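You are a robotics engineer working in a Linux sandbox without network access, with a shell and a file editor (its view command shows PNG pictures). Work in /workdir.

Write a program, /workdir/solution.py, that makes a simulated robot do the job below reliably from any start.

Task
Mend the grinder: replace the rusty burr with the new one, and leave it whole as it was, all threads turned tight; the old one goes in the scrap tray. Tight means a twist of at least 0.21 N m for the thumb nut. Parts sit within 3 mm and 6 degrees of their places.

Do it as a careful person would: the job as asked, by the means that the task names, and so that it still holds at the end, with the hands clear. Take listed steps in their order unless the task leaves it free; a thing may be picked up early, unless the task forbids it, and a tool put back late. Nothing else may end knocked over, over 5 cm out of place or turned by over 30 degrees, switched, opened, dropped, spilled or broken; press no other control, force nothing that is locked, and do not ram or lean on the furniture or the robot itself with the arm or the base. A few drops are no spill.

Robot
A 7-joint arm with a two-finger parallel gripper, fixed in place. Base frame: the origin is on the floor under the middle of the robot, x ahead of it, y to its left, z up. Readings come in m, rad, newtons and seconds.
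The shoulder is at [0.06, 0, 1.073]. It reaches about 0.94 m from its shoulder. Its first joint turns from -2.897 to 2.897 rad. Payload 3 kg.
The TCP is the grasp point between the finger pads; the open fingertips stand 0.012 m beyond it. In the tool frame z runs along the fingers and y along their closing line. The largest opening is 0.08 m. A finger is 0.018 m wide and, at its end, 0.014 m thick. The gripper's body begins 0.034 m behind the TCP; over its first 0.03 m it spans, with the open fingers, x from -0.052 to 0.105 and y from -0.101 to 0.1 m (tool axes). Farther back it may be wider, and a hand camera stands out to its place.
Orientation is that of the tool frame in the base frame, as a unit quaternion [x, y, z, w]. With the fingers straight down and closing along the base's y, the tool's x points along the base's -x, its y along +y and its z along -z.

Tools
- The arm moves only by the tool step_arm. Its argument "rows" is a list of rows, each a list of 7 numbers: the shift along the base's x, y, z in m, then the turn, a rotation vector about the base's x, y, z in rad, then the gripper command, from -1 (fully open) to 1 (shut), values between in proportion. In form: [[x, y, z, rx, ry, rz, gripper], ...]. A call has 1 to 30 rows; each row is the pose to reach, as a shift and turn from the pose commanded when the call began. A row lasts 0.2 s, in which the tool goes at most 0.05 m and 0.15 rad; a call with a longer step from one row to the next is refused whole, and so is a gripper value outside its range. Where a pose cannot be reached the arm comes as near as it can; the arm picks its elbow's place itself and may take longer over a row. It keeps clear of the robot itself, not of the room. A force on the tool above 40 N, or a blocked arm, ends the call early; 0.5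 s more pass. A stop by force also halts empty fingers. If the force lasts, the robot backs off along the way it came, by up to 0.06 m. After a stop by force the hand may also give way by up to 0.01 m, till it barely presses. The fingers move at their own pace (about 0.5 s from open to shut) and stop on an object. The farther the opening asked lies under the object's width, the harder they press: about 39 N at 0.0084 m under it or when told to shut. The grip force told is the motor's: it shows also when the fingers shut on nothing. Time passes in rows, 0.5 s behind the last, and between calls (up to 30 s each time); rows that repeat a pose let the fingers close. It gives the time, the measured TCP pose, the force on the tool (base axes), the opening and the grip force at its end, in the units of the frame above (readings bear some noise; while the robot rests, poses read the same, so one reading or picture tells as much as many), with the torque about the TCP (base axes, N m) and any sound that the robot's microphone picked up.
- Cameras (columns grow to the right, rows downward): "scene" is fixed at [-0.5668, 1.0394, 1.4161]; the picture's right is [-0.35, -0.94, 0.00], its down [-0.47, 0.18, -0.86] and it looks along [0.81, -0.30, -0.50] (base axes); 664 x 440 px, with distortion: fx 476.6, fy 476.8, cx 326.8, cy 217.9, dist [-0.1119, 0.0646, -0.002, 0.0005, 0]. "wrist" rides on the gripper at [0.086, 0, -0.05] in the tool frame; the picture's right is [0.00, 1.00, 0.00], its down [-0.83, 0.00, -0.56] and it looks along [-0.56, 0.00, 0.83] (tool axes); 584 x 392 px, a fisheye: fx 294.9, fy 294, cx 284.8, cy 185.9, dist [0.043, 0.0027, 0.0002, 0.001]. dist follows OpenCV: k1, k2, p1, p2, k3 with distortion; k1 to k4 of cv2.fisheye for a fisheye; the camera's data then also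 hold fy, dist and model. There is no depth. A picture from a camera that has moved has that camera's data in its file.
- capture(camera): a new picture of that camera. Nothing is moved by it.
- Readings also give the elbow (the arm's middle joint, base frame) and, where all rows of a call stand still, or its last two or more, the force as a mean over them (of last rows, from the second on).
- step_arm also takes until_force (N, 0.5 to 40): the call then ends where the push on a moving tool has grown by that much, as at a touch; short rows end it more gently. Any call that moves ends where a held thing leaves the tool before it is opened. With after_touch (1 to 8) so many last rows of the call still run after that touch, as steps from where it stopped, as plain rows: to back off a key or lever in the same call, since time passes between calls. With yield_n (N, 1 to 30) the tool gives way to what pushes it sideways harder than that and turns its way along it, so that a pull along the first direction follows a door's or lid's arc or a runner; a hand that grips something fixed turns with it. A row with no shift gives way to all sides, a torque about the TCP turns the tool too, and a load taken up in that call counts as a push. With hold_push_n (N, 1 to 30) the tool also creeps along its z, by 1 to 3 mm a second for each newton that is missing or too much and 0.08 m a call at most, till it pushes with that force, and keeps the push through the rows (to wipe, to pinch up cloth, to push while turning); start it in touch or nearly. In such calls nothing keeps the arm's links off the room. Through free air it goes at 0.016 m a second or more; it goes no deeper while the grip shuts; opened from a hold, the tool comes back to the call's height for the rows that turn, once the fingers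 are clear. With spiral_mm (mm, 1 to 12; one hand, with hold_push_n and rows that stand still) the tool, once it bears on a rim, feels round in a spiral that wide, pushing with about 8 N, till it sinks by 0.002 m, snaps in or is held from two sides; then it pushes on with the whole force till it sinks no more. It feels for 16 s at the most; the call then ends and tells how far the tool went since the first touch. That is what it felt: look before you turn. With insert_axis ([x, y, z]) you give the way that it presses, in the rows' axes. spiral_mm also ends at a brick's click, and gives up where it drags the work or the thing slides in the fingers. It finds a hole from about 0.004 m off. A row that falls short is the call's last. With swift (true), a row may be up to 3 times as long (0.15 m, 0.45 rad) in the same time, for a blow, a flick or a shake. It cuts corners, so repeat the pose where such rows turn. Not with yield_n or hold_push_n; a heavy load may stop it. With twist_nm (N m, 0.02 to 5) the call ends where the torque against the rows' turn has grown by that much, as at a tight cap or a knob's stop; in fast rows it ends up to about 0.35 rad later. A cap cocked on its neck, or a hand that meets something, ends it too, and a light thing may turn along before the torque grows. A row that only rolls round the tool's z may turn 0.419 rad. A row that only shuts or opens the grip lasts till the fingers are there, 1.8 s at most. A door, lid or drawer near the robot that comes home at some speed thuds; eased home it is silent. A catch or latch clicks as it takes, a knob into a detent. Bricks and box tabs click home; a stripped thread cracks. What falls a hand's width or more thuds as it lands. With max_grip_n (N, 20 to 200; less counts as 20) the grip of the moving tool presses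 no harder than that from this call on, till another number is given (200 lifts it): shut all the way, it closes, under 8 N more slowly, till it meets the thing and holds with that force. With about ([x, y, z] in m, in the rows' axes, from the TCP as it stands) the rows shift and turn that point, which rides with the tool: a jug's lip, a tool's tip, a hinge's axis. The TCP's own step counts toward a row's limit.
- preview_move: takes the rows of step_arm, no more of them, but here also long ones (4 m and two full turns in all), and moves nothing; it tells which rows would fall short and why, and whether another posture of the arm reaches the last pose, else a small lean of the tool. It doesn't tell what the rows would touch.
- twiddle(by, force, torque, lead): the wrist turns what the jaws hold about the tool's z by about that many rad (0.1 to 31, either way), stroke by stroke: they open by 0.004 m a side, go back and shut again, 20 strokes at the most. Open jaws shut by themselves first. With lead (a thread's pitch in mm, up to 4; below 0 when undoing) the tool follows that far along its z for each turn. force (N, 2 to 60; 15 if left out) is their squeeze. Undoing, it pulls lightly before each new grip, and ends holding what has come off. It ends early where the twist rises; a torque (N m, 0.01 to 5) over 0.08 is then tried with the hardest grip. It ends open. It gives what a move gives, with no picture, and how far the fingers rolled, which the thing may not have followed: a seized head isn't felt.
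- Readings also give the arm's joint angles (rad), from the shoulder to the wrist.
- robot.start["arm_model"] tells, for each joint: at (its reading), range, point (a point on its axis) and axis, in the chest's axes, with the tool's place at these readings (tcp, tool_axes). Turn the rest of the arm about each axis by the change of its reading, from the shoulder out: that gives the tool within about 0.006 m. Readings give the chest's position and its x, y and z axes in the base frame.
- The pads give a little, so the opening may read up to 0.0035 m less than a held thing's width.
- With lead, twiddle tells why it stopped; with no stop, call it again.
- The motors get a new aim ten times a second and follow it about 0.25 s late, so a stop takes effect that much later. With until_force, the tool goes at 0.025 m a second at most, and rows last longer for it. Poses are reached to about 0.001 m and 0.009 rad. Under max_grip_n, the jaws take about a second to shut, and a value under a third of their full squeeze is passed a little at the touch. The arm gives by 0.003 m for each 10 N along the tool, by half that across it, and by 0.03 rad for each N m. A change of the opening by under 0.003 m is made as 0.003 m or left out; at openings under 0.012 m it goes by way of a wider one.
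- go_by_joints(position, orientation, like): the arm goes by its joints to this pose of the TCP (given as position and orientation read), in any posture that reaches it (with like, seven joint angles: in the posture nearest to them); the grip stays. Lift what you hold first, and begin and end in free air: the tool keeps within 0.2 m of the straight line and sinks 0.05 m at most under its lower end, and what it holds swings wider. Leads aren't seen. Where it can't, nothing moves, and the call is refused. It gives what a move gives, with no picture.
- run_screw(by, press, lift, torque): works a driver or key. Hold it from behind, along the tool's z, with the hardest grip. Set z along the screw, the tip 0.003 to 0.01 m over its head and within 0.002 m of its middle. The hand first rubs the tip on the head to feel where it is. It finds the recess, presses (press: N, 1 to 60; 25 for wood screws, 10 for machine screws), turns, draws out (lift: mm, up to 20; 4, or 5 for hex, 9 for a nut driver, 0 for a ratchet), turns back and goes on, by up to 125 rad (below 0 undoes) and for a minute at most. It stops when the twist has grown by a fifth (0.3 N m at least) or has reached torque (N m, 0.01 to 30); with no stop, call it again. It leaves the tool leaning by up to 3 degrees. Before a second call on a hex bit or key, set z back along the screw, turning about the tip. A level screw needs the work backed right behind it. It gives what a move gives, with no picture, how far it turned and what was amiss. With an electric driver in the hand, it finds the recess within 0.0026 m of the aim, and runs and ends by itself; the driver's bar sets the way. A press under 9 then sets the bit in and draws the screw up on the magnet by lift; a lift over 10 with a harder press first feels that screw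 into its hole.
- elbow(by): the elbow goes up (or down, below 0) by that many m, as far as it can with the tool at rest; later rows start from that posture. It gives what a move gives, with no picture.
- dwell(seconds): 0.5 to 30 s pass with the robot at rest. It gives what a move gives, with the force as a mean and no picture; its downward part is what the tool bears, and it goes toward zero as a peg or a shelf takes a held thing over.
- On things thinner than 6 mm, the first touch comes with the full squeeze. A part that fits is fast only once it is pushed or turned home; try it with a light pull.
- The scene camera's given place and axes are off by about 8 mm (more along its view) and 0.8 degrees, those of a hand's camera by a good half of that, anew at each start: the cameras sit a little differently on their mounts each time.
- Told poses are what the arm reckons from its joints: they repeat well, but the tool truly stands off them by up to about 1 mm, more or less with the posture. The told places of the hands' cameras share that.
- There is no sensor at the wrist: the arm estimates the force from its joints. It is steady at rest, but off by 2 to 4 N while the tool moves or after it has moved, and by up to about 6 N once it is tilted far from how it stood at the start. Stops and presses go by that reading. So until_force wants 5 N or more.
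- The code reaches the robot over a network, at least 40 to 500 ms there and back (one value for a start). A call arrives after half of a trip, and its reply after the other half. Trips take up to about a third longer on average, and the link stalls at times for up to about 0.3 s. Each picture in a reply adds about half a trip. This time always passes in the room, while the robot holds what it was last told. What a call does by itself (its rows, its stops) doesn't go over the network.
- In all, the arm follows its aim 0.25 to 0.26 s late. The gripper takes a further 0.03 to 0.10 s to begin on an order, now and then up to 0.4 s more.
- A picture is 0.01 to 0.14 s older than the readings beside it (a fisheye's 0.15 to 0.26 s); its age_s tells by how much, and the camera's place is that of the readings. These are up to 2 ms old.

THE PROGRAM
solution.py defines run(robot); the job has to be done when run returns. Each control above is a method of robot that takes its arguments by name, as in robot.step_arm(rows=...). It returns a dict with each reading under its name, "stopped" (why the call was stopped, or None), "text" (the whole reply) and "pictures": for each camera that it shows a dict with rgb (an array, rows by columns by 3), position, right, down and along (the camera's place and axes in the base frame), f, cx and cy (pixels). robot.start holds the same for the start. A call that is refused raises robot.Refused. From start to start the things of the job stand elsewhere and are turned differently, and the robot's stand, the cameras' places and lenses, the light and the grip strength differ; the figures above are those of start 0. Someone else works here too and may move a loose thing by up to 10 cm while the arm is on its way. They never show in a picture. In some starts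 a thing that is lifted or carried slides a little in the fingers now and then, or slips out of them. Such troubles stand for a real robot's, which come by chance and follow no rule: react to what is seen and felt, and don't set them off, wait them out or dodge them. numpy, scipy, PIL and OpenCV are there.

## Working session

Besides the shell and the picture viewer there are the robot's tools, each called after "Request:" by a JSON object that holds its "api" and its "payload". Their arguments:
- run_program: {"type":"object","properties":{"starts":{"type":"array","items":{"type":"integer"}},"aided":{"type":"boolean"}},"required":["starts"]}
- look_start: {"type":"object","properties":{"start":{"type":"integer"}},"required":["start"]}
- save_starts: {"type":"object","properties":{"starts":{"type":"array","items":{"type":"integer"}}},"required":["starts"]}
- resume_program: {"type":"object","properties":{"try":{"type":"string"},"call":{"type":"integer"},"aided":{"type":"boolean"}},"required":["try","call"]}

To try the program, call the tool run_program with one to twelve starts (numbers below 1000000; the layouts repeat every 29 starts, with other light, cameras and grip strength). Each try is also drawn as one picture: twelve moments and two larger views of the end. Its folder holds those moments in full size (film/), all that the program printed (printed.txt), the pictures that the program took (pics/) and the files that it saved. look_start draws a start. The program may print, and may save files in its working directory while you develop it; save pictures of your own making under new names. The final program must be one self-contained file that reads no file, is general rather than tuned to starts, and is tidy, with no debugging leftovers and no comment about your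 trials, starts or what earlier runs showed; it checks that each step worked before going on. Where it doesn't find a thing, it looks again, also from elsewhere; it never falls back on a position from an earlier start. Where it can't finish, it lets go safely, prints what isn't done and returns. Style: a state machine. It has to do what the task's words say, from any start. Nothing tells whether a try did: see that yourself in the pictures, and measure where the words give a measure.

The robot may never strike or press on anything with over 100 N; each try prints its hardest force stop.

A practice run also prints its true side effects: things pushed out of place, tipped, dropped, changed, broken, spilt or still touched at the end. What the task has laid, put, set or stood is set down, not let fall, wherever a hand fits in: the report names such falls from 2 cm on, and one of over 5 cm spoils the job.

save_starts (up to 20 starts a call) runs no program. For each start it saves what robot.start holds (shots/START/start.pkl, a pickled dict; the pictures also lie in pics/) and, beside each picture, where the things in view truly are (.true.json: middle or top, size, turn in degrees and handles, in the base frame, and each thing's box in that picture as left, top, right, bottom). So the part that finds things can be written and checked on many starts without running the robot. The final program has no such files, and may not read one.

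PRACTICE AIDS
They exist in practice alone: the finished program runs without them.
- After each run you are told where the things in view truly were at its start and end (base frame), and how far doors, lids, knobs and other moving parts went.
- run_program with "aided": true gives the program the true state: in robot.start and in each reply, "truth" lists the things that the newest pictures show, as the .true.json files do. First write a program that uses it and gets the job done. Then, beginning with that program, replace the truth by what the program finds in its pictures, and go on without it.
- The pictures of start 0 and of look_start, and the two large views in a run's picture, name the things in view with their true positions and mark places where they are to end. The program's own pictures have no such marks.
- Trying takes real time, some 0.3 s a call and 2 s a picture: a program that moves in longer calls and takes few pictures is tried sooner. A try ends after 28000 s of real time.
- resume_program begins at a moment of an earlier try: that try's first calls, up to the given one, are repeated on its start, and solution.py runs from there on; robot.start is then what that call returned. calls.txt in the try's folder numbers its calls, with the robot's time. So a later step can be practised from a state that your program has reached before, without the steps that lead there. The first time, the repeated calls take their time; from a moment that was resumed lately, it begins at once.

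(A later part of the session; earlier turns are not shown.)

```bash
cd /workdir && cat src/40_arm* src/60_skills*
```

```text
# --------------------------------------------------------------------- arm

class Trouble(Exception):
    """A step did not go as it should."""


class HeldBack(Trouble):
    """The hand, or what it holds, is caught on something."""


class Shifted(Trouble):
    """The table is no longer as it was surveyed."""


def bearing(point):
    return azimuth(point - SHOULDER)


def hand_angles(tool):
    """Split a tool orientation into a swing (x, y) and a yaw within the wrist's range."""
    q = (tool.r * FINGERS_DOWN.inv()).as_quat()
    middle = bearing(tool.p) + WRIST_MIDDLE
    yaw = middle + wrap(2 * np.arctan2(q[2], q[3]) - middle)
    return np.r_[(tool.r * hand_turn(yaw).inv()).as_rotvec()[:2], yaw]


def wrist_twist(tool):
    return abs(hand_angles(tool)[2] - bearing(tool.p) - WRIST_MIDDLE)


class Posture:
    """How the arm stands, with its elbow up, when the tool has a given pose."""

    def __init__(self, tool):
        upper, lower = np.hypot(UPPER_ARM, ELBOW_OFFSET), np.hypot(LOWER_ARM, ELBOW_OFFSET)
        cosine, sine = np.cos(WRIST_ROLLS)[:, None], np.sin(WRIST_ROLLS)[:, None]
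        out, hinge = sine * tool.m[:, 1] - cosine * tool.m[:, 0], sine * tool.m[:, 0] + cosine * tool.m[:, 1]
        wrist = tool.p - HAND_LENGTH * tool.axis - WRIST_OFFSET * out - SHOULDER
        span, pan = np.clip(length(wrist), 0.1, upper + lower - 1e-6), azimuth(wrist.T)
        drop = np.arccos(wrist[:, 2] / length(wrist))
        pitches = [drop + side * (np.arccos((near ** 2 + span ** 2 - far ** 2) / (2 * near * span))
                                  + np.arcsin(ELBOW_OFFSET / near))
                   for side, near, far in ((-1, upper, lower), (1, lower, upper))]
        along = np.c_[np.sin(pitches[1]) * np.cos(pan), np.sin(pitches[1]) * np.sin(pan), np.cos(pitches[1])]
        askew, bend = np.abs((along * hinge).sum(1)), np.arctan2((along * out).sum(1), along @ tool.axis)
        i = np.argmin(askew - 0.05 * bend)
        upright = Rot.from_euler("ZY", [pan[i], pitches[1][i]])
        roll = wrap(azimuth(upright.inv().apply(hinge[i])) - np.pi / 2)
        self.joints = [pan[i], pitches[0][i], 0.0, pitches[1][i] - pitches[0][i], roll, bend[i], WRIST_ROLLS[i]]
        self.forearm = Pose(SHOULDER + wrist[i], upright * spin(roll))
        self.slack = upper + lower - length(wrist[i])
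        self.possible = -2 * MM < self.slack < 0.46 and askew[i] < 0.05 and abs(roll) < 2.6 and -0.4 < bend[i] < 2.2


def strain(tool):
    """How awkward a tool pose is for the arm; infinite where it is out of reach."""
    posture, twist = Posture(tool), wrist_twist(tool)
    if twist > WRIST_SPAN or posture.joints[0] > LEFTMOST or not posture.possible:
        return np.inf
    roll, bend = posture.joints[4:6]
    return (0.15 * twist + 0.3 * abs(roll) + 3 * max(0.55 - bend, 0)
            + 25 * max(0.05 - posture.slack, posture.slack - 0.38, 0))


def within_reach(tool, margin=2 * MM):
    """The tool pose, drawn in toward the shoulder if it is too far out."""
    return tool.moved(heading(bearing(tool.p)) * 1.1 * min(Posture(tool).slack - margin, 0))


def way_out(tool):
    """The steepest way up that runs between the jaws, for each metre of height."""
    across = tool.m[:, 1]
    return (UP - across[2] * across) / (1 - across[2] ** 2)


def backed_off(tool, height):
    return tool.moved(way_out(tool) * height)


def way_between(start, end, stride):
    a, b = hand_angles(start), hand_angles(end)
    count = int(max(length(end.p - start.p) / stride, length(b - a) / 0.13)) + 1
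    poses = []
    for share in np.arange(1, count + 1) / count:
        x, y, yaw = a + share * (b - a)
        poses.append(Pose(start.p + share * (end.p - start.p), Rot.from_rotvec([x, y, 0]) * hand_turn(yaw)))
    return poses


class Arm:
    """The robot's controls, its latest readings and what it holds."""

    def __init__(self, robot):
        self.robot, self.mount, self.grip = robot, Mount(), -1.0
        self.held, self.in_hand = None, None
        self._note(robot.start)

    def _note(self, reply):
        self.pose = Pose(reply["position"], Rot.from_quat(reply["orientation"]))
        self.opening, self.twist, self.joints = reply["opening"], reply["wrist_torque"][2], reply["joint angles"]
        return reply

    def call(self, control, **arguments):
        try:
            return self._note(getattr(self.robot, control)(**arguments))
        except self.robot.Refused as refusal:
            raise Trouble(f"{control} was refused: {refusal}") from refusal

    def riders(self, tool):
        """The hand and what it holds, as (shape, pose) pairs at that tool pose."""
        return [(hand_shape(self.opening), tool)] + ([(self.held.shape, tool * self.in_hand)] if self.held else [])

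    def look(self):
        return View(self.robot.capture(camera="wrist")["pictures"]["wrist"], self.mount, self.riders(self.pose))

    def jaws_empty(self):
        return self.opening < (1 - self.grip) * 0.04 + (4 * MM if self.grip < 1 else 1.2 * MM)

    def rows(self, steps, **options):
        """Run rows of six numbers with the present grip; gives why they were stopped."""
        reply = self.call("step_arm", rows=[[*map(float, step), self.grip] for step in steps], **options)
        if self.held and self.jaws_empty():
            raise Trouble(f"the {self.held.name} has slipped out of the fingers")
        if "leant on" in reply["text"] and steps[-1][2] <= 0:
            raise Trouble("the arm has touched something")
        return reply["stopped"]

    def jaws(self, width):
        grip = float(np.clip(1 - width / 0.04, -1, 1))
        if grip != self.grip:
            self.grip = grip
            self.rows(np.zeros((2, 6)))

    def release(self, width):
        self.held = None
        self.jaws(width)

    def go(self, *goals, stride=0.04, rest=1, careful_below=0.0):
        """Move through free air along straight lines; under a given height, slowly."""
        poses = [self.pose]
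        for goal in goals:
            for pose in way_between(poses[-1], goal, stride):
                poses += way_between(poses[-1], pose, 0.012) if pose.p[2] < careful_below else [pose]
        for first in range(1, len(poses), 28):
            start, leg = self.pose, poses[first:first + 28]
            stopped = self.rows([[*(pose.p - start.p), *(pose.r * start.r.inv()).as_rotvec()]
                                 for pose in leg + leg[-1:] * rest])
            miss = self.pose.inv() * leg[-1]
            if stopped or length(miss.p) > 0.012 or miss.r.magnitude() > 0.1:
                raise Trouble(f"the arm did not arrive ({stopped or 'out of reach'})")

    def aim(self, goal):
        """Make a short, exact move."""
        self.go(goal, stride=0.012)
        shift, turn = goal.p - self.pose.p, (goal.r * self.pose.r.inv()).as_rotvec()
        if length(shift[:2]) > 0.5 * MM or length(turn) > 0.7 * DEG:
            self.rows([0.6 * np.r_[shift, turn]] * 2)

    def lift(self, z, way=UP):
        """Go straight up, unless the hand is held back."""
        rise = z - self.pose.p[2]
        if rise <= MM:
            return
        count = min(int(rise / 0.014) + 1, 28)
        steps = [[*way * rise * min(k / count, 1), 0, 0, 0] for k in range(1, count + 2)]
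        if self.rows(steps, until_force=11):
            raise HeldBack("the hand was held back on its way up")

    def lower(self, z, stride=0.004, way=UP):
        """Go straight down until z or until the hand bears on something; gives how far it is from z."""
        while True:
            before = self.pose.p[2]
            count = min(int(abs(before - z) / stride) + 6, 30)
            shares = np.sin(np.arange(1, count + 1) / count * np.pi / 2) ** 2
            stopped = self.rows([[*way * (z - before) * share, 0, 0, 0] for share in shares], until_force=7)
            if not stopped or before - self.pose.p[2] < 1.5 * MM or self.pose.p[2] < z + MM:
                return self.pose.p[2] - z

    def feel_for_hole(self):
        self.rows(np.zeros((2, 6)), hold_push_n=7, spiral_mm=4, insert_axis=[0, 0, -1])

    def roll(self, angle, pace=0.4, rise=0.0, **options):
        """Turn about the vertical, by pace in each row; gives why it was stopped."""
        count, axis = int(abs(angle) / pace) + 1, -self.pose.axis
        return self.rows([np.r_[UP * rise, axis * angle] * k / count for k in range(1, count + 1)], **options)

    def tug(self):
        """Pull lightly; gives whether what is gripped comes along."""
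        z = self.pose.p[2]
        self.rows([[0, 0, 4 * MM, 0, 0, 0]] * 2)
        came = self.pose.p[2] - z > 1.3 * MM
        if not came:
            self.rows([[0, 0, -4 * MM, 0, 0, 0]])
        return came

    def awry(self):
        """Whether the forearm lies much otherwise than the planning takes it to."""
        forearm = Rot.from_euler("ZYZ", self.joints[:3]) * Rot.from_euler("YZ", self.joints[3:5])
        return (forearm.inv() * Posture(self.pose).forearm.r).magnitude() > 0.35

    def tool_at(self, joints):
        """The tool's pose at these joint angles."""
        model, link = self.robot.start["arm_model"], Pose(self.robot.start["chest position"])
        for angle, at, point, axis in zip(joints, model["at"], model["point"], model["axis"]):
            link = link.changed(np.r_[0, 0, 0, np.multiply(axis, angle - at)], np.array(point))
        return link * Pose(model["tcp"], Rot.from_matrix(np.transpose(model["tool_axes"])))

    def compose(self, tool, joints):
        """Go by the joints to a tool pose, in the posture nearest to these angles."""
        self.call("go_by_joints", position=tool.p.tolist(), orientation=tool.r.as_quat().tolist(),
                  like=[float(angle) for angle in joints])

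    def wind_along(self, route):
        """Take the last of these postures; where there is no direct way, by way of those before it."""
        *before, last = route
        try:
            self.compose(self.tool_at(last), last)
        except Trouble:
            if not before:
                raise
            self.wind_along(before)
            self.compose(self.tool_at(last), last)


# ------------------------------------------------------------------ skills

def tipped(pitches, rolls=(0,), step=15):
    """Orientations with these pitches and rolls, turned all round in steps; all in degrees."""
    return [Rot.from_euler("ZYX", [yaw, pitch, roll], degrees=True)
            for pitch in pitches for roll in rolls for yaw in range(0, 360, step)]


def resting_turns(part):
    """The ways a part may rest: standing, fallen over, propped against something."""
    if part.shape is CRANK:
        fallen = [turn for pitch, roll in ((3, 73), (-4, 110), (-12, 155))
                  for turn in tipped([pitch], (-roll, roll), 5)]
        return tipped([0], step=5), fallen, tipped((-50, -25, 25, 50), range(0, 360, 45), 12)
    inverted = tipped([180], step=360)
    if part.shape is HOPPER:
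        return tipped([0])[:12], tipped([67]) + inverted, tipped((15, 30, 48, 85, 103, 121, 139, 157))
    standing = tipped([0], step=360) + tipped([22], step=45)
    return standing, tipped([90]) + inverted, tipped((45, 68, 112, 135, 158), step=24)


def resting_pose(shape, turn, place):
    """The pose of a shape that is turned so and rests on a place."""
    return Pose(at_height(place - turn.apply(shape.middle), place[2] - turn.apply(shape.skin)[:, 2].min()), turn)


class Hands:
    """Moves and looks that several steps of the job share."""

    def __init__(self, robot):
        self.arm, self.bench = Arm(robot), Bench()
        self.goal, self.gape, self.idle_twists = self.arm.pose, 0.0, []

    def regain_posture(self):
        """High over the table, take the posture that the planning counts on."""
        arm = self.arm
        arm.lift(self.bench.level + 0.36)
        tool = within_reach(Pose(arm.pose.p, hand_turn(bearing(arm.pose.p) + WRIST_MIDDLE)), 0.06)
        if strain(tool) < np.inf:
            with suppress(Trouble):
                arm.compose(tool, Posture(tool).joints)
                return
        arm.wind_along(ROUND_THE_MAST)

    def travel(self, goal):
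        """Go up, across as low as the things in the way allow, and down."""
        arm, bench = self.arm, self.bench
        if goal is None:
            raise Shifted("there is no room for the hand")
        self.goal = goal
        floor = 0.03 if arm.held else 0.08 if length((goal.p - arm.pose.p)[:2]) < 0.1 else 0.2
        skin, low = np.vstack([pose(shape.skin) for shape, pose in arm.riders(Pose())]), bench.level + 0.17
        arm.go(*bench.overpass(arm.pose, goal, skin, floor), careful_below=low)
        if arm.awry():
            self.regain_posture()
            arm.go(*bench.overpass(arm.pose, goal, skin, 0.2))
        arm.go(goal, rest=2, careful_below=low)

    def approach(self, tool, height):
        self.travel(tool and backed_off(tool, height))
        return self.arm.look()

    def approach_grinder(self, tool):
        """Go over a tool pose at the grinder and look; gives that pose, corrected."""
        before = self.bench.body
        self.follow_body(self.approach(tool, 0.05))
        return self.bench.body * before.inv() * tool

    def look_round(self, point, distance, turns=(-0.8, 0.8)):
        """Pictures of a place from the side that faces away from the grinder."""
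        inward = (self.bench.body.p - point)[:2]
        yaw = azimuth(inward) if 0.03 < length(inward) < 0.2 else bearing(point) + WRIST_MIDDLE
        self.arm.jaws(0.08)
        tools = [self.bench.vantage(point, yaw + turn, distance) for turn in turns]
        tools.sort(key=lambda tool: abs(hand_angles(tool)[2] - hand_angles(self.arm.pose)[2]))
        return [self.approach(tool, 0.0) for tool in tools]

    def follow_body(self, view):
        """Bring the grinder's pose up to date."""
        bench = self.bench
        fit, pose = locate([view], bench.grinder(), [bench.body], 12 * MM, leeway(3, 0, 0, 0.5))
        turned = locate([view], bench.grinder(), spun(bench.body, (-3, 3)), 12 * MM, leeway(3, 0, 0, 2))
        fit, pose = best_fit([(fit + 0.05, pose), turned])
        if fit < 0.35:
            raise Shifted("the grinder is not where it was")
        bench.body = pose

    def follow_tray(self, view):
        fit, pose = locate([view], TRAY, spun(self.bench.tray, (0, -4, 4)), 0.015, leeway(5, 0, 0, 4))
        if fit < 0.25:
            raise Shifted("the scrap tray is not where it was")
        self.bench.tray = pose

    def follow_part(self, part, view):
        """Bring a loose part's pose up to date; gives whether it is still there."""
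        guesses = spun(part.pose, (0, -4, 4) if part.keyed else (0,))
        fit, pose = locate([view], part.shape, guesses, 12 * MM, leeway(2, 0.3, 0.5, 4), self.bench.things(part))
        part.lost = fit < 0.32 or not self.looks_like(part, pose, [view])
        if not part.lost:
            part.pose = pose
        return not part.lost

    def follow_hold(self, view):
        """See whether the held part has slid in the fingers."""
        arm = self.arm
        view.hand, riding = view.hand[:1], view.hand
        slides = [Pose(-UP * drop * MM) * arm.pose * Pose(r=Rot.from_rotvec([0, tip * DEG, 0])) * arm.in_hand
                  for drop, tip in ((0, 0), (4, 0), (8, 0), (2, 7), (2, -7))]
        slack = [1.0 * MM, 0.6 * MM, 1.5 * MM, 0.3 * DEG, 3 * DEG, 0.5 * DEG]
        fits = [refine([view], arm.held.shape, pose, slack, pivot=pose.local(arm.pose.p), reaches=(7, 4, 2.5, 1.5, 1.5))
                for pose in slides]
        fit, pose = best_fit([(fits[0][0] + 0.06, fits[0][1])] + fits[1:])
        if fit > 0.35:
            arm.in_hand = arm.pose.inv() * pose
        view.hand = riding

    def looks_like(self, part, pose, views):
        """Whether the colours at that pose are the part's."""
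        for view in views:
            inside = view.cover([(part.shape, pose)]) & ~view.cover(view.hand)
            alike = inside.any() and self.bench.table.shows(view, part.colour)[inside].mean() > 0.35
            if alike and part.bored and pose.tilt < FALLEN and length((pose.p - self.bench.body.p)[:2]) > 0.015:
                mouth = view.project(pose([[2 * part.shape.middle]]))
                alike = sample(view.colour, mouth)[0, 0, 2] < self.bench.table.colour[2] - 0.5
            if alike:
                return True
        return False

    def likeness(self, part, place, views):
        """How much a place, seen from afar, looks like the part."""
        views = nearest_views(views, place + UP * 0.02, 2)
        guesses = spun(Pose(place + UP * 0.004), range(0, 360, 15) if part.keyed else (0,))
        scores = []
        for view in views:
            fit, pose = locate([view], part.shape, guesses, 0.02 + part.shape.middle[0], leeway(10, 4, 12, 10))
            scores.append(fit + 0.3 * self.looks_like(part, pose, [view]))
        return np.mean(scores or [0])

    def likely_places(self, part, views):
        """The three places on the table that look most like the part."""
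        bench = self.bench
        places = bench.table.odd_places(views, [thing for thing in bench.things() if thing[0] not in (TRAY, BOARD)], 10)
        places = [at_height(place, bench.level) for place in places]
        odds = [self.likeness(part, place, views) - 0.03 * rank for rank, place in enumerate(places)]
        return [places[index] for index in np.argsort(odds)[::-1][:3]]

    def examine(self, part, place):
        """Look closely for a part at a place; gives (agreement, pose)."""
        bench, size = self.bench, length(np.ptp(part.shape.skin, axis=0))
        views = self.look_round(place + UP * 0.015, 0.15 + 0.7 * size)
        others, fits = bench.things(), []
        nearby = bench.relief(others)[length((GRID - place)[..., :2]) < 0.02]
        levels = [place[2]] if place[2] > bench.level else np.unique(np.round(np.percentile(nearby, [10, 80]), 3))
        for turns, doubt, enough in zip(resting_turns(part), (0.0, 0.04, 0.06), (0.7, 0.48, 0.0)):
            guesses = [resting_pose(part.shape, turn, at_height(place, level)) for turn in turns for level in levels]
            for _, guess in search(views, part.shape, guesses, max(0.4 * size, 0.028), others, keep=6):
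                fit, pose = refine(views, part.shape, guess, leeway(5, 5, 12, 12), others,
                                   reaches=(6, 4, 3, 2, 1.5, 1.5))
                if bench.possible(part, pose) and self.looks_like(part, pose, views):
                    fits.append((fit - doubt, pose))
            if best_fit(fits)[0] > enough:
                break
        fit, pose = best_fit(fits)
        if pose is None:
            return fit, pose
        if part is bench.hopper:
            fit, pose = best_fit(refine(views, HOPPER, guess, leeway(1, 1, 1, 8), others)
                                 for guess in spun(pose, range(0, 180, 10)))
        if pose.tilt < 15 * DEG:
            upright_fit, upright = refine(views, part.shape, bench.standing(part, pose), leeway(4, 0, 0, 5), others)
            if upright_fit > fit - 0.1 or (pose.tilt < 7 * DEG and abs(upright.p[2] - pose.p[2]) < 3.5 * MM):
                pose = upright
        return np.mean([refine([view], part.shape, pose, leeway(1, 1, 0, 0), others)[0] for view in views]), pose

    def find(self, part, places, least):
        """Examine places until the part is plainly seen; gives its best pose, if that agrees well enough."""
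        fits = [(least, None)]
        for place in places:
            fits.append(self.examine(part, place))
            if fits[-1][0] > 0.54:
                break
        return best_fit(fits)[1]

    def inspect_seat(self, part, views):
        """Look for a lost part on the shaft.  If it is there, it joins the stack; gives whether it is."""
        bench, part.proud = self.bench, 0.0
        seat, others = bench.seat(part), [(bench.grinder(), bench.body)]
        guesses = [bench.loosely_seated(part).raised(by) for by in np.arange(0, SHAFT_TOP - part.seat + MM, 2.5 * MM)]
        fit, pose = locate(views, part.shape, guesses, 3 * MM, leeway(1.5, 3, 3, 6), others, keep=3)
        if fit < 0.4 or not self.looks_like(part, pose, views):
            return False
        part.proud = max(pose.p[2] - seat.p[2], 0.0)
        part.amiss = part.proud > part.play
        if not part.amiss and part is not bench.nut:
            part.proud = 0.0
        bench.taken_up(part)
        bench.stack.append(part)
        return True

    def nut_side(self):
        """On which side of the hopper's bridge (1 or -1) the thumb nut seems to lie."""
        bench, seat = self.bench, self.bench.seat(self.bench.hopper)
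        guesses = [side * Pose((0.022, 0, z), Rot.from_rotvec([0, tilt * DEG, 0])) * Pose(-NUT.middle)
                   for side in spun(seat, range(0, 360, 20)) for z in (0.029, 0.038) for tilt in (-45, 0, 45, 135)]
        views = self.look_round(seat(HOPPER.middle), 0.19)
        _, pose = locate(views, NUT, guesses, 6 * MM, leeway(4, 4, 12, 12), bench.things(bench.hopper), keep=8)
        return 1 if seat.local(pose(NUT.middle))[1] > 0 else -1

    def straddle(self, part, tool):
        """Bring the open jaws down round a part."""
        arm = self.arm
        arm.aim(backed_off(tool, max(arm.pose.p[2] - tool.p[2] - 0.02, 0.025)))
        if arm.lower(tool.p[2], 0.005, way_out(tool)) > 3 * MM:
            raise Trouble(f"the fingers met something on their way to the {part.name}")

    def pinch(self, part, width):
        """Shut the jaws on a part, and see that they stop at its width."""
        arm, before = self.arm, self.arm.opening
        arm.jaws(width - SQUEEZE)
        if arm.jaws_empty() or abs(arm.opening - width) > 3.5 * MM:
            arm.jaws(before)
            raise Trouble(f"the jaws did not close on the {part.name}")

    def clamp(self, part, pose, width):
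        """Take hold of a part that is at that pose."""
        arm, self.gape = self.arm, round(self.arm.opening, 3)
        self.pinch(part, width)
        held = arm.pose.inv() * pose
        if not part.keyed and abs(held.axis[1]) < 0.5:
            held = held * Pose(r=spin(azimuth(held.m[1]) - np.pi / 2))
            held.p[1] = 0.0
        arm.held, arm.in_hand = part, held

    def let_go(self):
        """Open the jaws.  A loose part that they held counts as lost until it is seen."""
        arm, part = self.arm, self.arm.held
        if part and part not in self.bench.stack:
            part.pose, part.lost = arm.pose * arm.in_hand, True
            self.bench.loose.append(part)
        if part or not arm.jaws_empty():
            arm.release(self.gape if part else arm.opening + 0.012)

    def set_down(self, tool):
        """Lower the held part until it rests, let go and see that it stays."""
        arm, bench, part = self.arm, self.bench, self.arm.held
        self.travel(tool and tool.raised(0.018))
        short = arm.lower(tool.p[2] - 0.008, 0.003)
        if short < 2 * MM:
            arm.lower(tool.p[2] - 0.018, 0.002)
        elif short > 0.018:
            bench.spoilt_spots.append((part.shape, tool * arm.in_hand))
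            raise Shifted(f"something is in the way of the {part.name}")
        self.let_go()
        part.pose = bench.standing(part, tool * arm.in_hand)
        arm.lift(tool.p[2] + 0.055, way_out(tool))
        if bench.ready(part, arm.in_hand):
            self.follow_part(part, arm.look())

    def feel_nut_top(self):
        """Touch the thumb nut with the shut fingers; gives the height of its top."""
        arm, tool = self.arm, self.bench.seat_grasp(self.bench.nut)
        self.travel(tool.raised(0.04))
        arm.jaws(0.0)
        if arm.lower(tool.p[2] + 0.004, 0.002) < 2 * MM:
            raise Shifted("the fingers did not meet the thumb nut")
        top = arm.pose.p[2] - FINGERTIP
        arm.lift(top + 0.04)
        arm.jaws(self.bench.nut.gape)
        return top

    def nut_stroke(self, start_yaw):
        """Roll the open jaws back and turn the nut on by half a turn; gives whether it seemed to resist."""
        arm, nut = self.arm, self.bench.nut
        arm.jaws(nut.width + 0.011)
        arm.roll(start_yaw - hand_angles(arm.pose)[2], rise=self.bench.seat_grasp(nut).p[2] - arm.pose.p[2])
        self.idle_twists.append(arm.twist)
        self.pinch(nut, nut.width)
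        return bool(arm.roll(-np.pi, 0.11, -PITCH / 2, twist_nm=1.2 * TIGHT))

    def nut_twist(self):
        """Turn the nut on in brisk steps (slow ones drag the crank along) and let go; gives the twist that it took."""
        arm, twists = self.arm, [0.0]
        while len(twists) < 8 and np.mean(twists[-2:]) < 1.6 * TIGHT:
            arm.roll(-9 * DEG)
            twists.append(arm.twist - np.mean(self.idle_twists))
        loaded = arm.twist
        arm.jaws(self.bench.nut.gape)
        return min(np.mean(twists[-2:]), loaded - arm.twist)

    def crank_skew(self):
        """How far the crank is turned against the body."""
        bench, crank = self.bench, self.bench.crank
        views = self.look_round(bench.seat(crank)([0.02, 0, 0]), 0.17)
        upper = [(part.shape, bench.seat(part)) for part in bench.stack[2:]]
        fit, body = locate(views, BODY, spun(bench.body, (0, -3, 3)), 12 * MM, leeway(3, 0, 0, 3), upper)
        if fit < 0.25:
            raise Shifted("the grinder is not where it was")
        bench.body = body
        _, pose = best_fit(refine(views, CRANK, guess, leeway(0.5, 0.5, 0.5, 3), bench.things(crank), pivot=0 * UP)
                           for guess in spun(bench.seat(crank), (-7, -3.5, 0, 3.5)))
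        return wrap(pose.yaw - body.yaw)
```

```bash
cd /workdir && cat src/70_job*
```

```text
# --------------------------------------------------------------------- job

class State(Enum):
    UNFOLD = auto()
    SURVEY = auto()
    CALIBRATE = auto()
    CHOOSE = auto()
    SEARCH = auto()
    UNSCREW = auto()
    TAKE_OFF = auto()
    TIP_OUT = auto()
    PICK_UP = auto()
    SET_ASIDE = auto()
    SCRAP = auto()
    FIT = auto()
    TIGHTEN = auto()
    CHECK = auto()
    STRAIGHTEN = auto()
    FINISH = auto()
    RECOVER = auto()
    GIVE_UP = auto()
    DONE = auto()


class Job(Hands):
    """The state machine.  Each state is the method of its name and gives the next state."""

    MOST_STEPS = 200
    MOST_TROUBLES = 16

    def __init__(self, robot):
        super().__init__(robot)
        self.survey_views, self.nut_top = [], None
        self.surveys = self.straightenings = self.troubles = 0
        self.surveyed = self.tight = self.checked = False

    def run(self):
        state, steps = State.UNFOLD, 0
        while state is not State.DONE:
            steps += 1
            try:
                state = getattr(self, state.name.lower())()
            except Trouble as trouble:
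                print(f"{state.name.lower()}: {trouble}")
                self.troubles += 1
                self.bench.mishaps.append(self.goal)
                self.surveyed &= not isinstance(trouble, Shifted)
                state = State.RECOVER
            if state is not State.DONE and (steps > self.MOST_STEPS or self.troubles > self.MOST_TROUBLES):
                state = State.GIVE_UP

    def choose(self):
        """Decide from the state of the work what comes next."""
        bench, held = self.bench, self.arm.held
        if not self.surveyed:
            return State.SURVEY
        if self.nut_top is None:
            return State.CALIBRATE
        if held is bench.rusty:
            return State.SCRAP
        if held:
            return State.FIT if held is bench.due() and bench.ready(held, self.arm.in_hand) else State.SET_ASIDE
        if bench.missing():
            return State.SEARCH
        if bench.stray and not bench.covered(bench.stray):
            return State.PICK_UP
        if bench.nut.lost and bench.stack[-1] is bench.hopper:
            return State.TIP_OUT
        if not bench.sound():
            return State.UNSCREW if bench.stack[-1] is bench.nut else State.TAKE_OFF
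        if bench.due() or not bench.in_tray(bench.rusty):
            return State.PICK_UP
        if not self.tight:
            return State.TIGHTEN
        return State.FINISH if self.checked else State.CHECK

    def unfold(self):
        self.regain_posture()
        return State.CHOOSE

    def sweep(self, radius, bearings):
        """Pictures from high over the table, along an arc."""
        if len(bearings) and bearing(self.arm.pose.p) > np.mean(bearings):
            bearings = bearings[::-1]
        views = []
        for angle in bearings:
            place = at_height(SHOULDER + radius * heading(angle), self.bench.level + 0.39)
            self.arm.go(Pose(place, hand_turn(angle, 0.3 if radius < 0.6 else 0.1)), stride=0.045, rest=2)
            views.append(self.arm.look())
        return views

    def survey(self):
        """Find the table, the grinder, the scrap tray and the board; each time from other places."""
        bench, shift = self.bench, (0, 12, -12)[self.surveys % 3]
        wider = 30 * min(self.surveys, 2) * (bench.tray is None)
        self.surveys += 1
        bearings = np.minimum((np.arange(-20 - wider, 101, 30) + shift) * DEG, LEFTMOST)
        views = self.sweep(0.55, bearings)
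        top = Table(views, bench.level).top
        views += self.sweep(0.69, [a for a in bearings[1:] - 15 * DEG if read_map(top, SHOULDER + 0.69 * heading(a))])
        self.survey_views = views
        self.chart()
        yaws = range(0, 360, 10) if self.nut_top is None else np.arange(-40, 41, 8) + bench.body.yaw / DEG
        fit, body = best_fit(
            locate([view], bench.grinder(), spun(Pose(at_height(place, bench.level)), yaws), 0.06,
                   leeway(10, 5 * (self.nut_top is None), 0, 10), keep=3)
            for place in bench.table.dark_places(views)
            for view in nearest_views(views, at_height(place, bench.level + 0.12), 3))
        if fit < 0.42:
            raise Shifted("the grinder was not found")
        bench.body, self.surveyed = body, True
        return State.CHOOSE

    def chart(self):
        """Lay the survey's pictures out and find the tray and the board in them."""
        bench, views = self.bench, self.survey_views
        bench.table = Table(views, bench.level)
        found = []
        for shape, colour, height in ((TRAY, is_red, 0.015), (BOARD, is_wood, 0.008)):
            guess = bench.table.oblong(views, colour, height)
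            fit, pose = best_fit(locate([view], shape, spun(guess, (0, -4, 4, -8, 8, 90)), 0.03, leeway(10, 0, 0, 6))
                                 for view in (nearest_views(views, guess.p, 2) if guess else []))
            found.append(pose if fit > 0.4 else None)
        bench.tray, bench.board = found[0] or bench.tray, found[1] or bench.board
        if found[0] is None:
            raise Shifted("the scrap tray was not found")

    def calibrate(self):
        """Learn the camera's true mount from views of the grinder, and the heights from a touch."""
        arm, bench = self.arm, self.bench
        angle, radius = bearing(bench.body.p), min(length((bench.body.p - SHOULDER)[:2]), 0.76)
        views = []
        for back, height, yaw, lean in ((0.03, 0.3, -1.0, 0), (0, 0.23, -1.0, 0), (0, 0.23, 0.6, 0), (0, 0.23, 2.2, 0),
                                        (0, 0.245, 2.2, 0.84), (0.06, 0.28, 2.2, 0.84)):
            place = at_height(SHOULDER + (radius - back) * heading(angle), bench.level + height)
            views.append(self.approach(within_reach(Pose(place, hand_turn(angle + yaw, lean)), 0.01), 0.0))
        _, body = calibrate(views, bench.grinder(), bench.body.at(bench.level), 10 * MM)
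        bench.body = max(spun(body, (0, 90, 180, 270)), key=lambda pose: refine(
            views, CRANK, pose.raised(bench.crank.seat), leeway(1, 1, 0.5, 2), pivot=0 * UP)[0])
        fit, bench.body = calibrate(views, bench.grinder(), bench.body.at(bench.level), 10 * MM)
        if fit < 0.35:
            arm.mount.error = np.zeros(6)
            raise Shifted("the views of the grinder do not agree")
        self.nut_top = self.feel_nut_top()
        bench.level = self.nut_top - NUT_TOP
        _, bench.body = calibrate(views, bench.grinder(), bench.body.at(bench.level), 0.0)
        self.chart()
        return State.CHOOSE

    def search(self):
        """Find a part: first round where it was last seen, then all over the table, and last on the grinder."""
        bench, part = self.bench, self.bench.missing()
        by_shaft = part.pose and length(part.pose.p - bench.body(UP * SHAFT_TOP)) < 0.15
        if by_shaft and self.inspect_seat(part, self.look_round(bench.body.p + UP * (part.seat + 0.02), 0.18)):
            return State.CHOOSE
        pose = self.find(part, self.table_places(part), 0.4 if self.surveys < 2 else 0.34)
        if pose is None:
            pose = self.find(part, bench.body(PERCHES), 0.48)
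            bench.stray = part if pose else bench.stray
        part.pose, part.lost = pose, pose is None
        if part.lost and not (by_shaft and bench.uncover(part)):
            raise Shifted(f"the {part.name} was not found")
        return State.CHOOSE

    def table_places(self, part):
        """Where on the table a lost part is looked for, the likeliest place first."""
        views = self.survey_views
        if part.pose:
            last = at_height(part.pose(part.shape.middle), self.bench.level)
            if length(last - self.bench.body.p) > 0.08:
                yield last
            views = self.look_round(last, 0.32, (-1.6, 0, 1.6))
        yield from self.likely_places(part, views)

    def reach_seat(self, part):
        """Look at the grinder and bring the open jaws round a part on its shaft."""
        bench = self.bench
        self.arm.jaws(part.gape)
        tool = bench.seat_grasp(part)
        self.follow_body(self.approach(tool.at(bench.level + SHAFT_TOP), 0.05))
        self.straddle(part, bench.seat_grasp(part))

    def draw_off(self):
        """Lift the gripped top part clear of the shaft."""
        arm, bench = self.arm, self.bench
        part, z = bench.stack.pop(), arm.pose.p[2]
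        part.proud, part.amiss = 0.0, False
        try:
            arm.lift(bench.level + SHAFT_TOP + part.hold + 0.016)
        except HeldBack:
            arm.lower(z)
            self.let_go()
            raise
        self.follow_body(arm.look())

    def unscrew(self):
        """Undo the thumb nut by half turns, and try after each whether it is free."""
        arm, nut = self.arm, self.bench.nut
        self.tight = self.checked = False
        self.reach_seat(nut)
        for stroke in range(16):
            arm.roll(-np.pi if stroke else -np.pi / 2)
            self.clamp(nut, arm.pose * usual_hold(nut), nut.width)
            arm.roll(np.pi, 0.25, PITCH / 2)
            if arm.tug():
                self.draw_off()
                return State.CHOOSE
            arm.release(nut.width + 0.011)
            nut.proud = min(nut.proud + PITCH / 2, THREAD_LENGTH)
        raise Trouble("the thumb nut does not come off")

    def take_off(self):
        """Grip the top part, level it so that it does not bind, and lift it off."""
        arm, bench = self.arm, self.bench
        part = bench.stack[-1]
        self.reach_seat(part)
        self.clamp(part, bench.loosely_seated(part), part.width)
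        if part.sag:
            arm.aim(bench.seat(part).raised(MM) * arm.in_hand.inv())
        self.draw_off()
        return State.CHOOSE

    def tip_out(self):
        """The thumb nut may lie in the hopper: take that off by its rim and empty it just over the table."""
        arm, bench, hopper = self.arm, self.bench, self.bench.hopper
        grip = bench.rim_grip(-self.nut_side())
        arm.jaws(grip.gape)
        self.straddle(hopper, self.approach_grinder(grip.tool))
        self.clamp(hopper, bench.seat(hopper), grip.width)
        self.draw_off()
        tip = Pose(r=Rot.from_rotvec([np.sign(arm.in_hand.axis[1]) * 108 * DEG, 0, 0]))
        tool = bench.parking(hopper, arm.in_hand, self.gape, arm.pose.p, tip)[1]
        self.travel(tool and tool.raised(POURING_HEIGHT))
        bench.nut.pose = tool * arm.in_hand
        bench.spoilt_spots.append((HOPPER, bench.nut.pose))
        arm.go(tool.raised(POURING_HEIGHT) * tip, rest=2)
        arm.go(tool.raised(POURING_HEIGHT + 0.03) * tip, tool.raised(POURING_HEIGHT + 0.03))
        bench.stray = None
        return State.CHOOSE

    def pick_up(self):
        arm, bench = self.arm, self.bench
        part = bench.stray or (bench.due() if bench.in_tray(bench.rusty) else bench.rusty)
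        before, grip = part.pose, bench.best_grip(part)
        if grip is None:
            part.lost = True
            bench.uncover(part)
            raise Shifted(f"there is no room to grip the {part.name}")
        arm.jaws(grip.gape)
        if not self.follow_part(part, self.approach(grip.tool, 0.055)):
            raise Trouble(f"the {part.name} is not where it was")
        part.lost = True
        self.straddle(part, part.pose * before.inv() * grip.tool)
        self.clamp(part, part.pose, grip.width)
        bench.taken_up(part)
        if length((part.pose.p - bench.body.p)[:2]) < 0.05:
            arm.lift(arm.pose.p[2] + 0.1)
        return State.CHOOSE

    def set_aside(self):
        arm, bench = self.arm, self.bench
        self.follow_hold(arm.look())
        self.set_down(bench.parking(arm.held, arm.in_hand, self.gape, arm.pose.p)[1])
        return State.CHOOSE

    def scrap(self):
        """Set the rusty burr down in the tray."""
        arm, bench = self.arm, self.bench
        view = self.approach(bench.tray_placing(arm.held, arm.in_hand, self.gape), 0.04)
        self.follow_hold(view)
        self.follow_tray(view)
        self.set_down(bench.tray_placing(arm.held, arm.in_hand, self.gape))
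        return State.CHOOSE

    def fit(self):
        """Thread the held part on the shaft, feeling for the way where it catches."""
        arm, bench, part = self.arm, self.bench, self.arm.held
        clear = bench.level + SHAFT_TOP + part.hold + GRIP_POINT[2]
        view = self.approach(bench.seating(part, arm.in_hand).at(clear), 0.022)
        self.follow_hold(view)
        self.follow_body(view)
        if not bench.ready(part, arm.in_hand):
            return State.SET_ASIDE
        tool = bench.seating(part, arm.in_hand)
        arm.aim(tool.at(clear + 0.008))
        for _ in range(5):
            short = arm.lower(tool.p[2] - 6 * MM, 0.002 if part.hold < 0.02 else 0.004) - 6 * MM
            if short < 2.2 * MM:
                break
            arm.feel_for_hole()
        if short < -5 * MM:
            raise Shifted(f"the {part.name} did not meet its seat")
        if short > 4 * MM:
            print(f"fit: the {part.name} does not go home; it is gripped anew")
            bench.stack.append(part)
            self.draw_off()
            return State.SET_ASIDE
        self.let_go()
        arm.lift(bench.level + SHAFT_TOP + 0.045)
        self.inspect_seat(part, [arm.look()] + self.look_round(bench.seat(part).p + UP * 0.02, 0.17, (0.0,)))
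        return State.CHOOSE

    def tighten(self):
        """Run the nut down until its twist is well over what is asked; a narrow margin has to be measured twice."""
        arm, nut = self.arm, self.bench.nut
        self.reach_seat(nut)
        start_yaw, turns, firmest = hand_angles(arm.pose)[2] + 0.65 * np.pi, 0.0, 0.0
        while turns < THREAD_LENGTH / PITCH + 3:
            twist = self.nut_twist() if self.nut_stroke(start_yaw) else 0.0
            turned = max((start_yaw - hand_angles(arm.pose)[2]) / (2 * np.pi), 0.15)
            turns, nut.proud = turns + turned, max(nut.proud - turned * PITCH, 0.0)
            if twist > 1.55 * TIGHT or min(twist, firmest) > 1.25 * TIGHT:
                print(f"the thumb nut is tight at {twist:.2f} N m")
                self.tight, nut.proud = True, 0.0
                arm.lift(self.nut_top + 0.04)
                return State.CHOOSE
            firmest = max(firmest, twist)
        nut.amiss = True
        raise Trouble("the thumb nut does not come tight")

    def check(self):
        """See that the crank is in line, feel that the nut is as low as it was, and look into the scrap tray."""
        bench = self.bench
        if abs(self.crank_skew()) > min(3 + self.straightenings, 5.5) * DEG:
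            return State.STRAIGHTEN
        proud = self.feel_nut_top() - self.nut_top
        if abs(proud) > 1.3 * MM:
            (bench.crank if abs(proud) < 3 * MM else bench.burr).amiss = True
            raise Trouble(f"the thumb nut stands {proud / MM:.1f} mm higher than it did")
        view, = self.look_round(bench.rusty.pose(BURR.middle), 0.2, (0.0,))
        self.follow_tray(view)
        self.follow_part(bench.rusty, view)
        self.checked = True
        return State.CHOOSE

    def straighten(self):
        """Ease the nut, and bring the crank in line by closing the jaws loosely round its knob."""
        arm, bench = self.arm, self.bench
        self.tight = False
        self.straightenings += 1
        self.reach_seat(bench.nut)
        self.pinch(bench.nut, bench.nut.width)
        arm.roll(100 * DEG, 0.15)
        arm.jaws(KNOB_GAPE)
        arm.lift(self.nut_top + 0.04)
        self.straddle(bench.crank, self.approach_grinder(bench.knob_grasp()))
        for width in (KNOB_WIDTH + 0.012, KNOB_WIDTH + 2 * MM, KNOB_GAPE):
            arm.jaws(width)
        arm.lift(self.nut_top + 0.04)
        return State.CHOOSE

    def retire(self):
        angle, z = bearing(self.arm.pose.p), self.bench.level + 0.3
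        self.arm.lift(z)
        self.arm.go(Pose(at_height(SHOULDER + 0.45 * heading(angle), z + 0.08), hand_turn(angle)))

    def finish(self):
        self.retire()
        print("the grinder is mended, and the rusty burr is in the scrap tray")
        return State.DONE

    def recover(self):
        """Let go of what is fast or has slipped, and raise the hand clear of the work."""
        arm, bench = self.arm, self.bench
        if arm.held in (None, *bench.stack) or arm.jaws_empty():
            self.let_go()
        try:
            arm.lift(bench.level + SHAFT_TOP + 0.065)
        except HeldBack:
            self.let_go()
            raise
        if arm.awry():
            self.regain_posture()
        return State.CHOOSE

    def put_down(self):
        """Get rid of a held part gently: on a free spot or, failing that, right under the hand."""
        arm = self.arm
        try:
            if arm.held:
                self.set_aside()
        finally:
            if arm.held:
                arm.lower(self.bench.level)
                self.let_go()

    def give_up(self):
        bench = self.bench
        for step in (self.recover, self.put_down, self.retire):
            try:
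                step()
            except Trouble as trouble:
                print(f"give up: {trouble}")
        left = [f"fit the {part.name}" for part in bench.order if part not in bench.stack or part.amiss]
        left += [] if bench.in_tray(bench.rusty) else ["put the rusty burr in the scrap tray"]
        print("not done:", ", ".join(left + ["check the assembly" if self.tight else "tighten the thumb nut"]))
        return State.DONE


def run(robot):
    Job(robot).run()
```

```bash
cd /workdir && cat dev/e91.py; cat dev/x.py | head -60; python3 dev/sum.py 065_start115 | tail -30; tail -70 runs/065_start115/calls.txt | cut -c1-150
```

```text
def run(robot):
    a=Arm(robot); B='hand grinder body'
    def S(tag):
        o=last(a); T=a.robot.truth
        print(tag,a.pose.p*1e3,'F',o['wrist_force'],'Tz',o['wrist_torque'][2],o['opening'],(o['stopped'] or '')[:18],o.get('sound') or '',[(T[n]['yaw'],T[n]['tilt']) for n in(B,'grinder crank','thumb nut') if n in T])
    a.grip=1-.038/.04; S('start')
    a.jaws(.016); S('pinch')
    a.roll(0,rise=-.0025); S('press')
    a.roll(-np.pi,.11,-.0005,twist_nm=.25); S('stroke')
    for k in range(7): a.roll(-9*DEG); S('step')
    a.jaws(.046); S('open'); a.lift(.94); a.look(); S('up')
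np.set_printoptions(precision=2,suppress=True,linewidth=200)
def last(a): return [o for _,_,o in a.robot.log if 'position' in o][-1]
def st(a,tag,*ns):
    o=last(a)
    print(tag,'#%d'%(len(a.robot.log)-1),a.pose.p*1e3,'q7 %.2f'%a.joints[6],'F',o['wrist_force'],'Tz',o['wrist_torque'][2],'op',o['opening'],(o['stopped'] or '')[:50],o.get('sound') or '',*[(lambda t:t and (t['centre'],t['yaw'],t['tilt']))(a.robot.truth.get(n)) for n in ns])
NB=('thumb nut','hand grinder body')
def P(xy,z,yaw,lean=0): return Pose([xy[0],xy[1],z],hand_turn(yaw,lean))
def hop(a,g,z=0.97): a.go(a.pose.at(z),g.at(z),g)
== 065_start115 526 survey 0.75 calibrate 0.76 examine 0.62 body 0.56 hold 0.65 part 0.55 tray 0.66 inspect_seat 0.64 | feel 0 regain ['#9'] parks 4
   twist ['-0.03', '0.00', '0.01', '-0.01', '-0.11', '0.35', '0.30', '0.47'] skew [('-6.8', ' [19.0, 17.0]'), ('-3.1', ' [11.0, 9.0]')] top ['0.9070', '0.9069']
   #1 refused it found no way there; nothing moved
   #2 refused it found no way there; nothing moved
   #3 refused it found no way there; nothing moved
   #4 refused it found no way there; nothing moved
   end new [1 0 9] t0 ring [ 1  0 10] t0 bean [ 1  0 42] t0 thumb [ 0  0 88] t0 crank t 0 body moved [ 0. -1.  0.]
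452 881.4 s step_arm
453 881.5 s capture
454 884.2 s step_arm
455 885.5 s step_arm
456 885.6 s capture
457 887.2 s step_arm
458 890.0 s step_arm
459 891.2 s step_arm
460 891.4 s capture
461 892.8 s step_arm
462 895.6 s step_arm
463 896.9 s step_arm
464 899.9 s step_arm
465 901.5 s step_arm
466 904.0 s step_arm
467 905.9 s step_arm
468 907.1 s step_arm
469 907.2 s capture
470 908.7 s step_arm
471 909.7 s step_arm
472 912.7 s step_arm
473 914.0 s step_arm
474 915.2 s step_arm
475 916.4 s step_arm
476 918.9 s step_arm
477 920.1 s step_arm
478 923.6 s step_arm
479 924.8 s step_arm
480 924.9 s capture
481 926.4 s step_arm
482 929.2 s step_arm
483 930.5 s step_arm
484 932.4 s step_arm
485 933.6 s step_arm
486 937.8 s step_arm
487 938.6 s step_arm
488 939.5 s step_arm
489 940.3 s step_arm
490 941.1 s step_arm
491 942.0 s step_arm
492 942.8 s step_arm
493 944.4 s step_arm
494 945.6 s step_arm
495 947.7 s step_arm
496 948.9 s step_arm
497 950.1 s step_arm
498 950.9 s step_arm
499 951.7 s step_arm
500 953.8 s step_arm
501 956.4 s step_arm
502 957.6 s step_arm
503 960.9 s step_arm
504 962.9 s step_arm
505 963.0 s capture
506 965.7 s step_arm
507 966.9 s step_arm
508 967.0 s capture
509 970.1 s step_arm
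510 971.3 s step_arm
511 972.9 s step_arm
512 977.0 s step_arm
513 978.8 s step_arm
514 980.7 s step_arm
515 982.0 s step_arm
516 983.2 s step_arm
517 985.9 s step_arm
518 988.3 s step_arm
519 988.4 s capture
520 996.0 s step_arm
521 998.4 s step_arm
```

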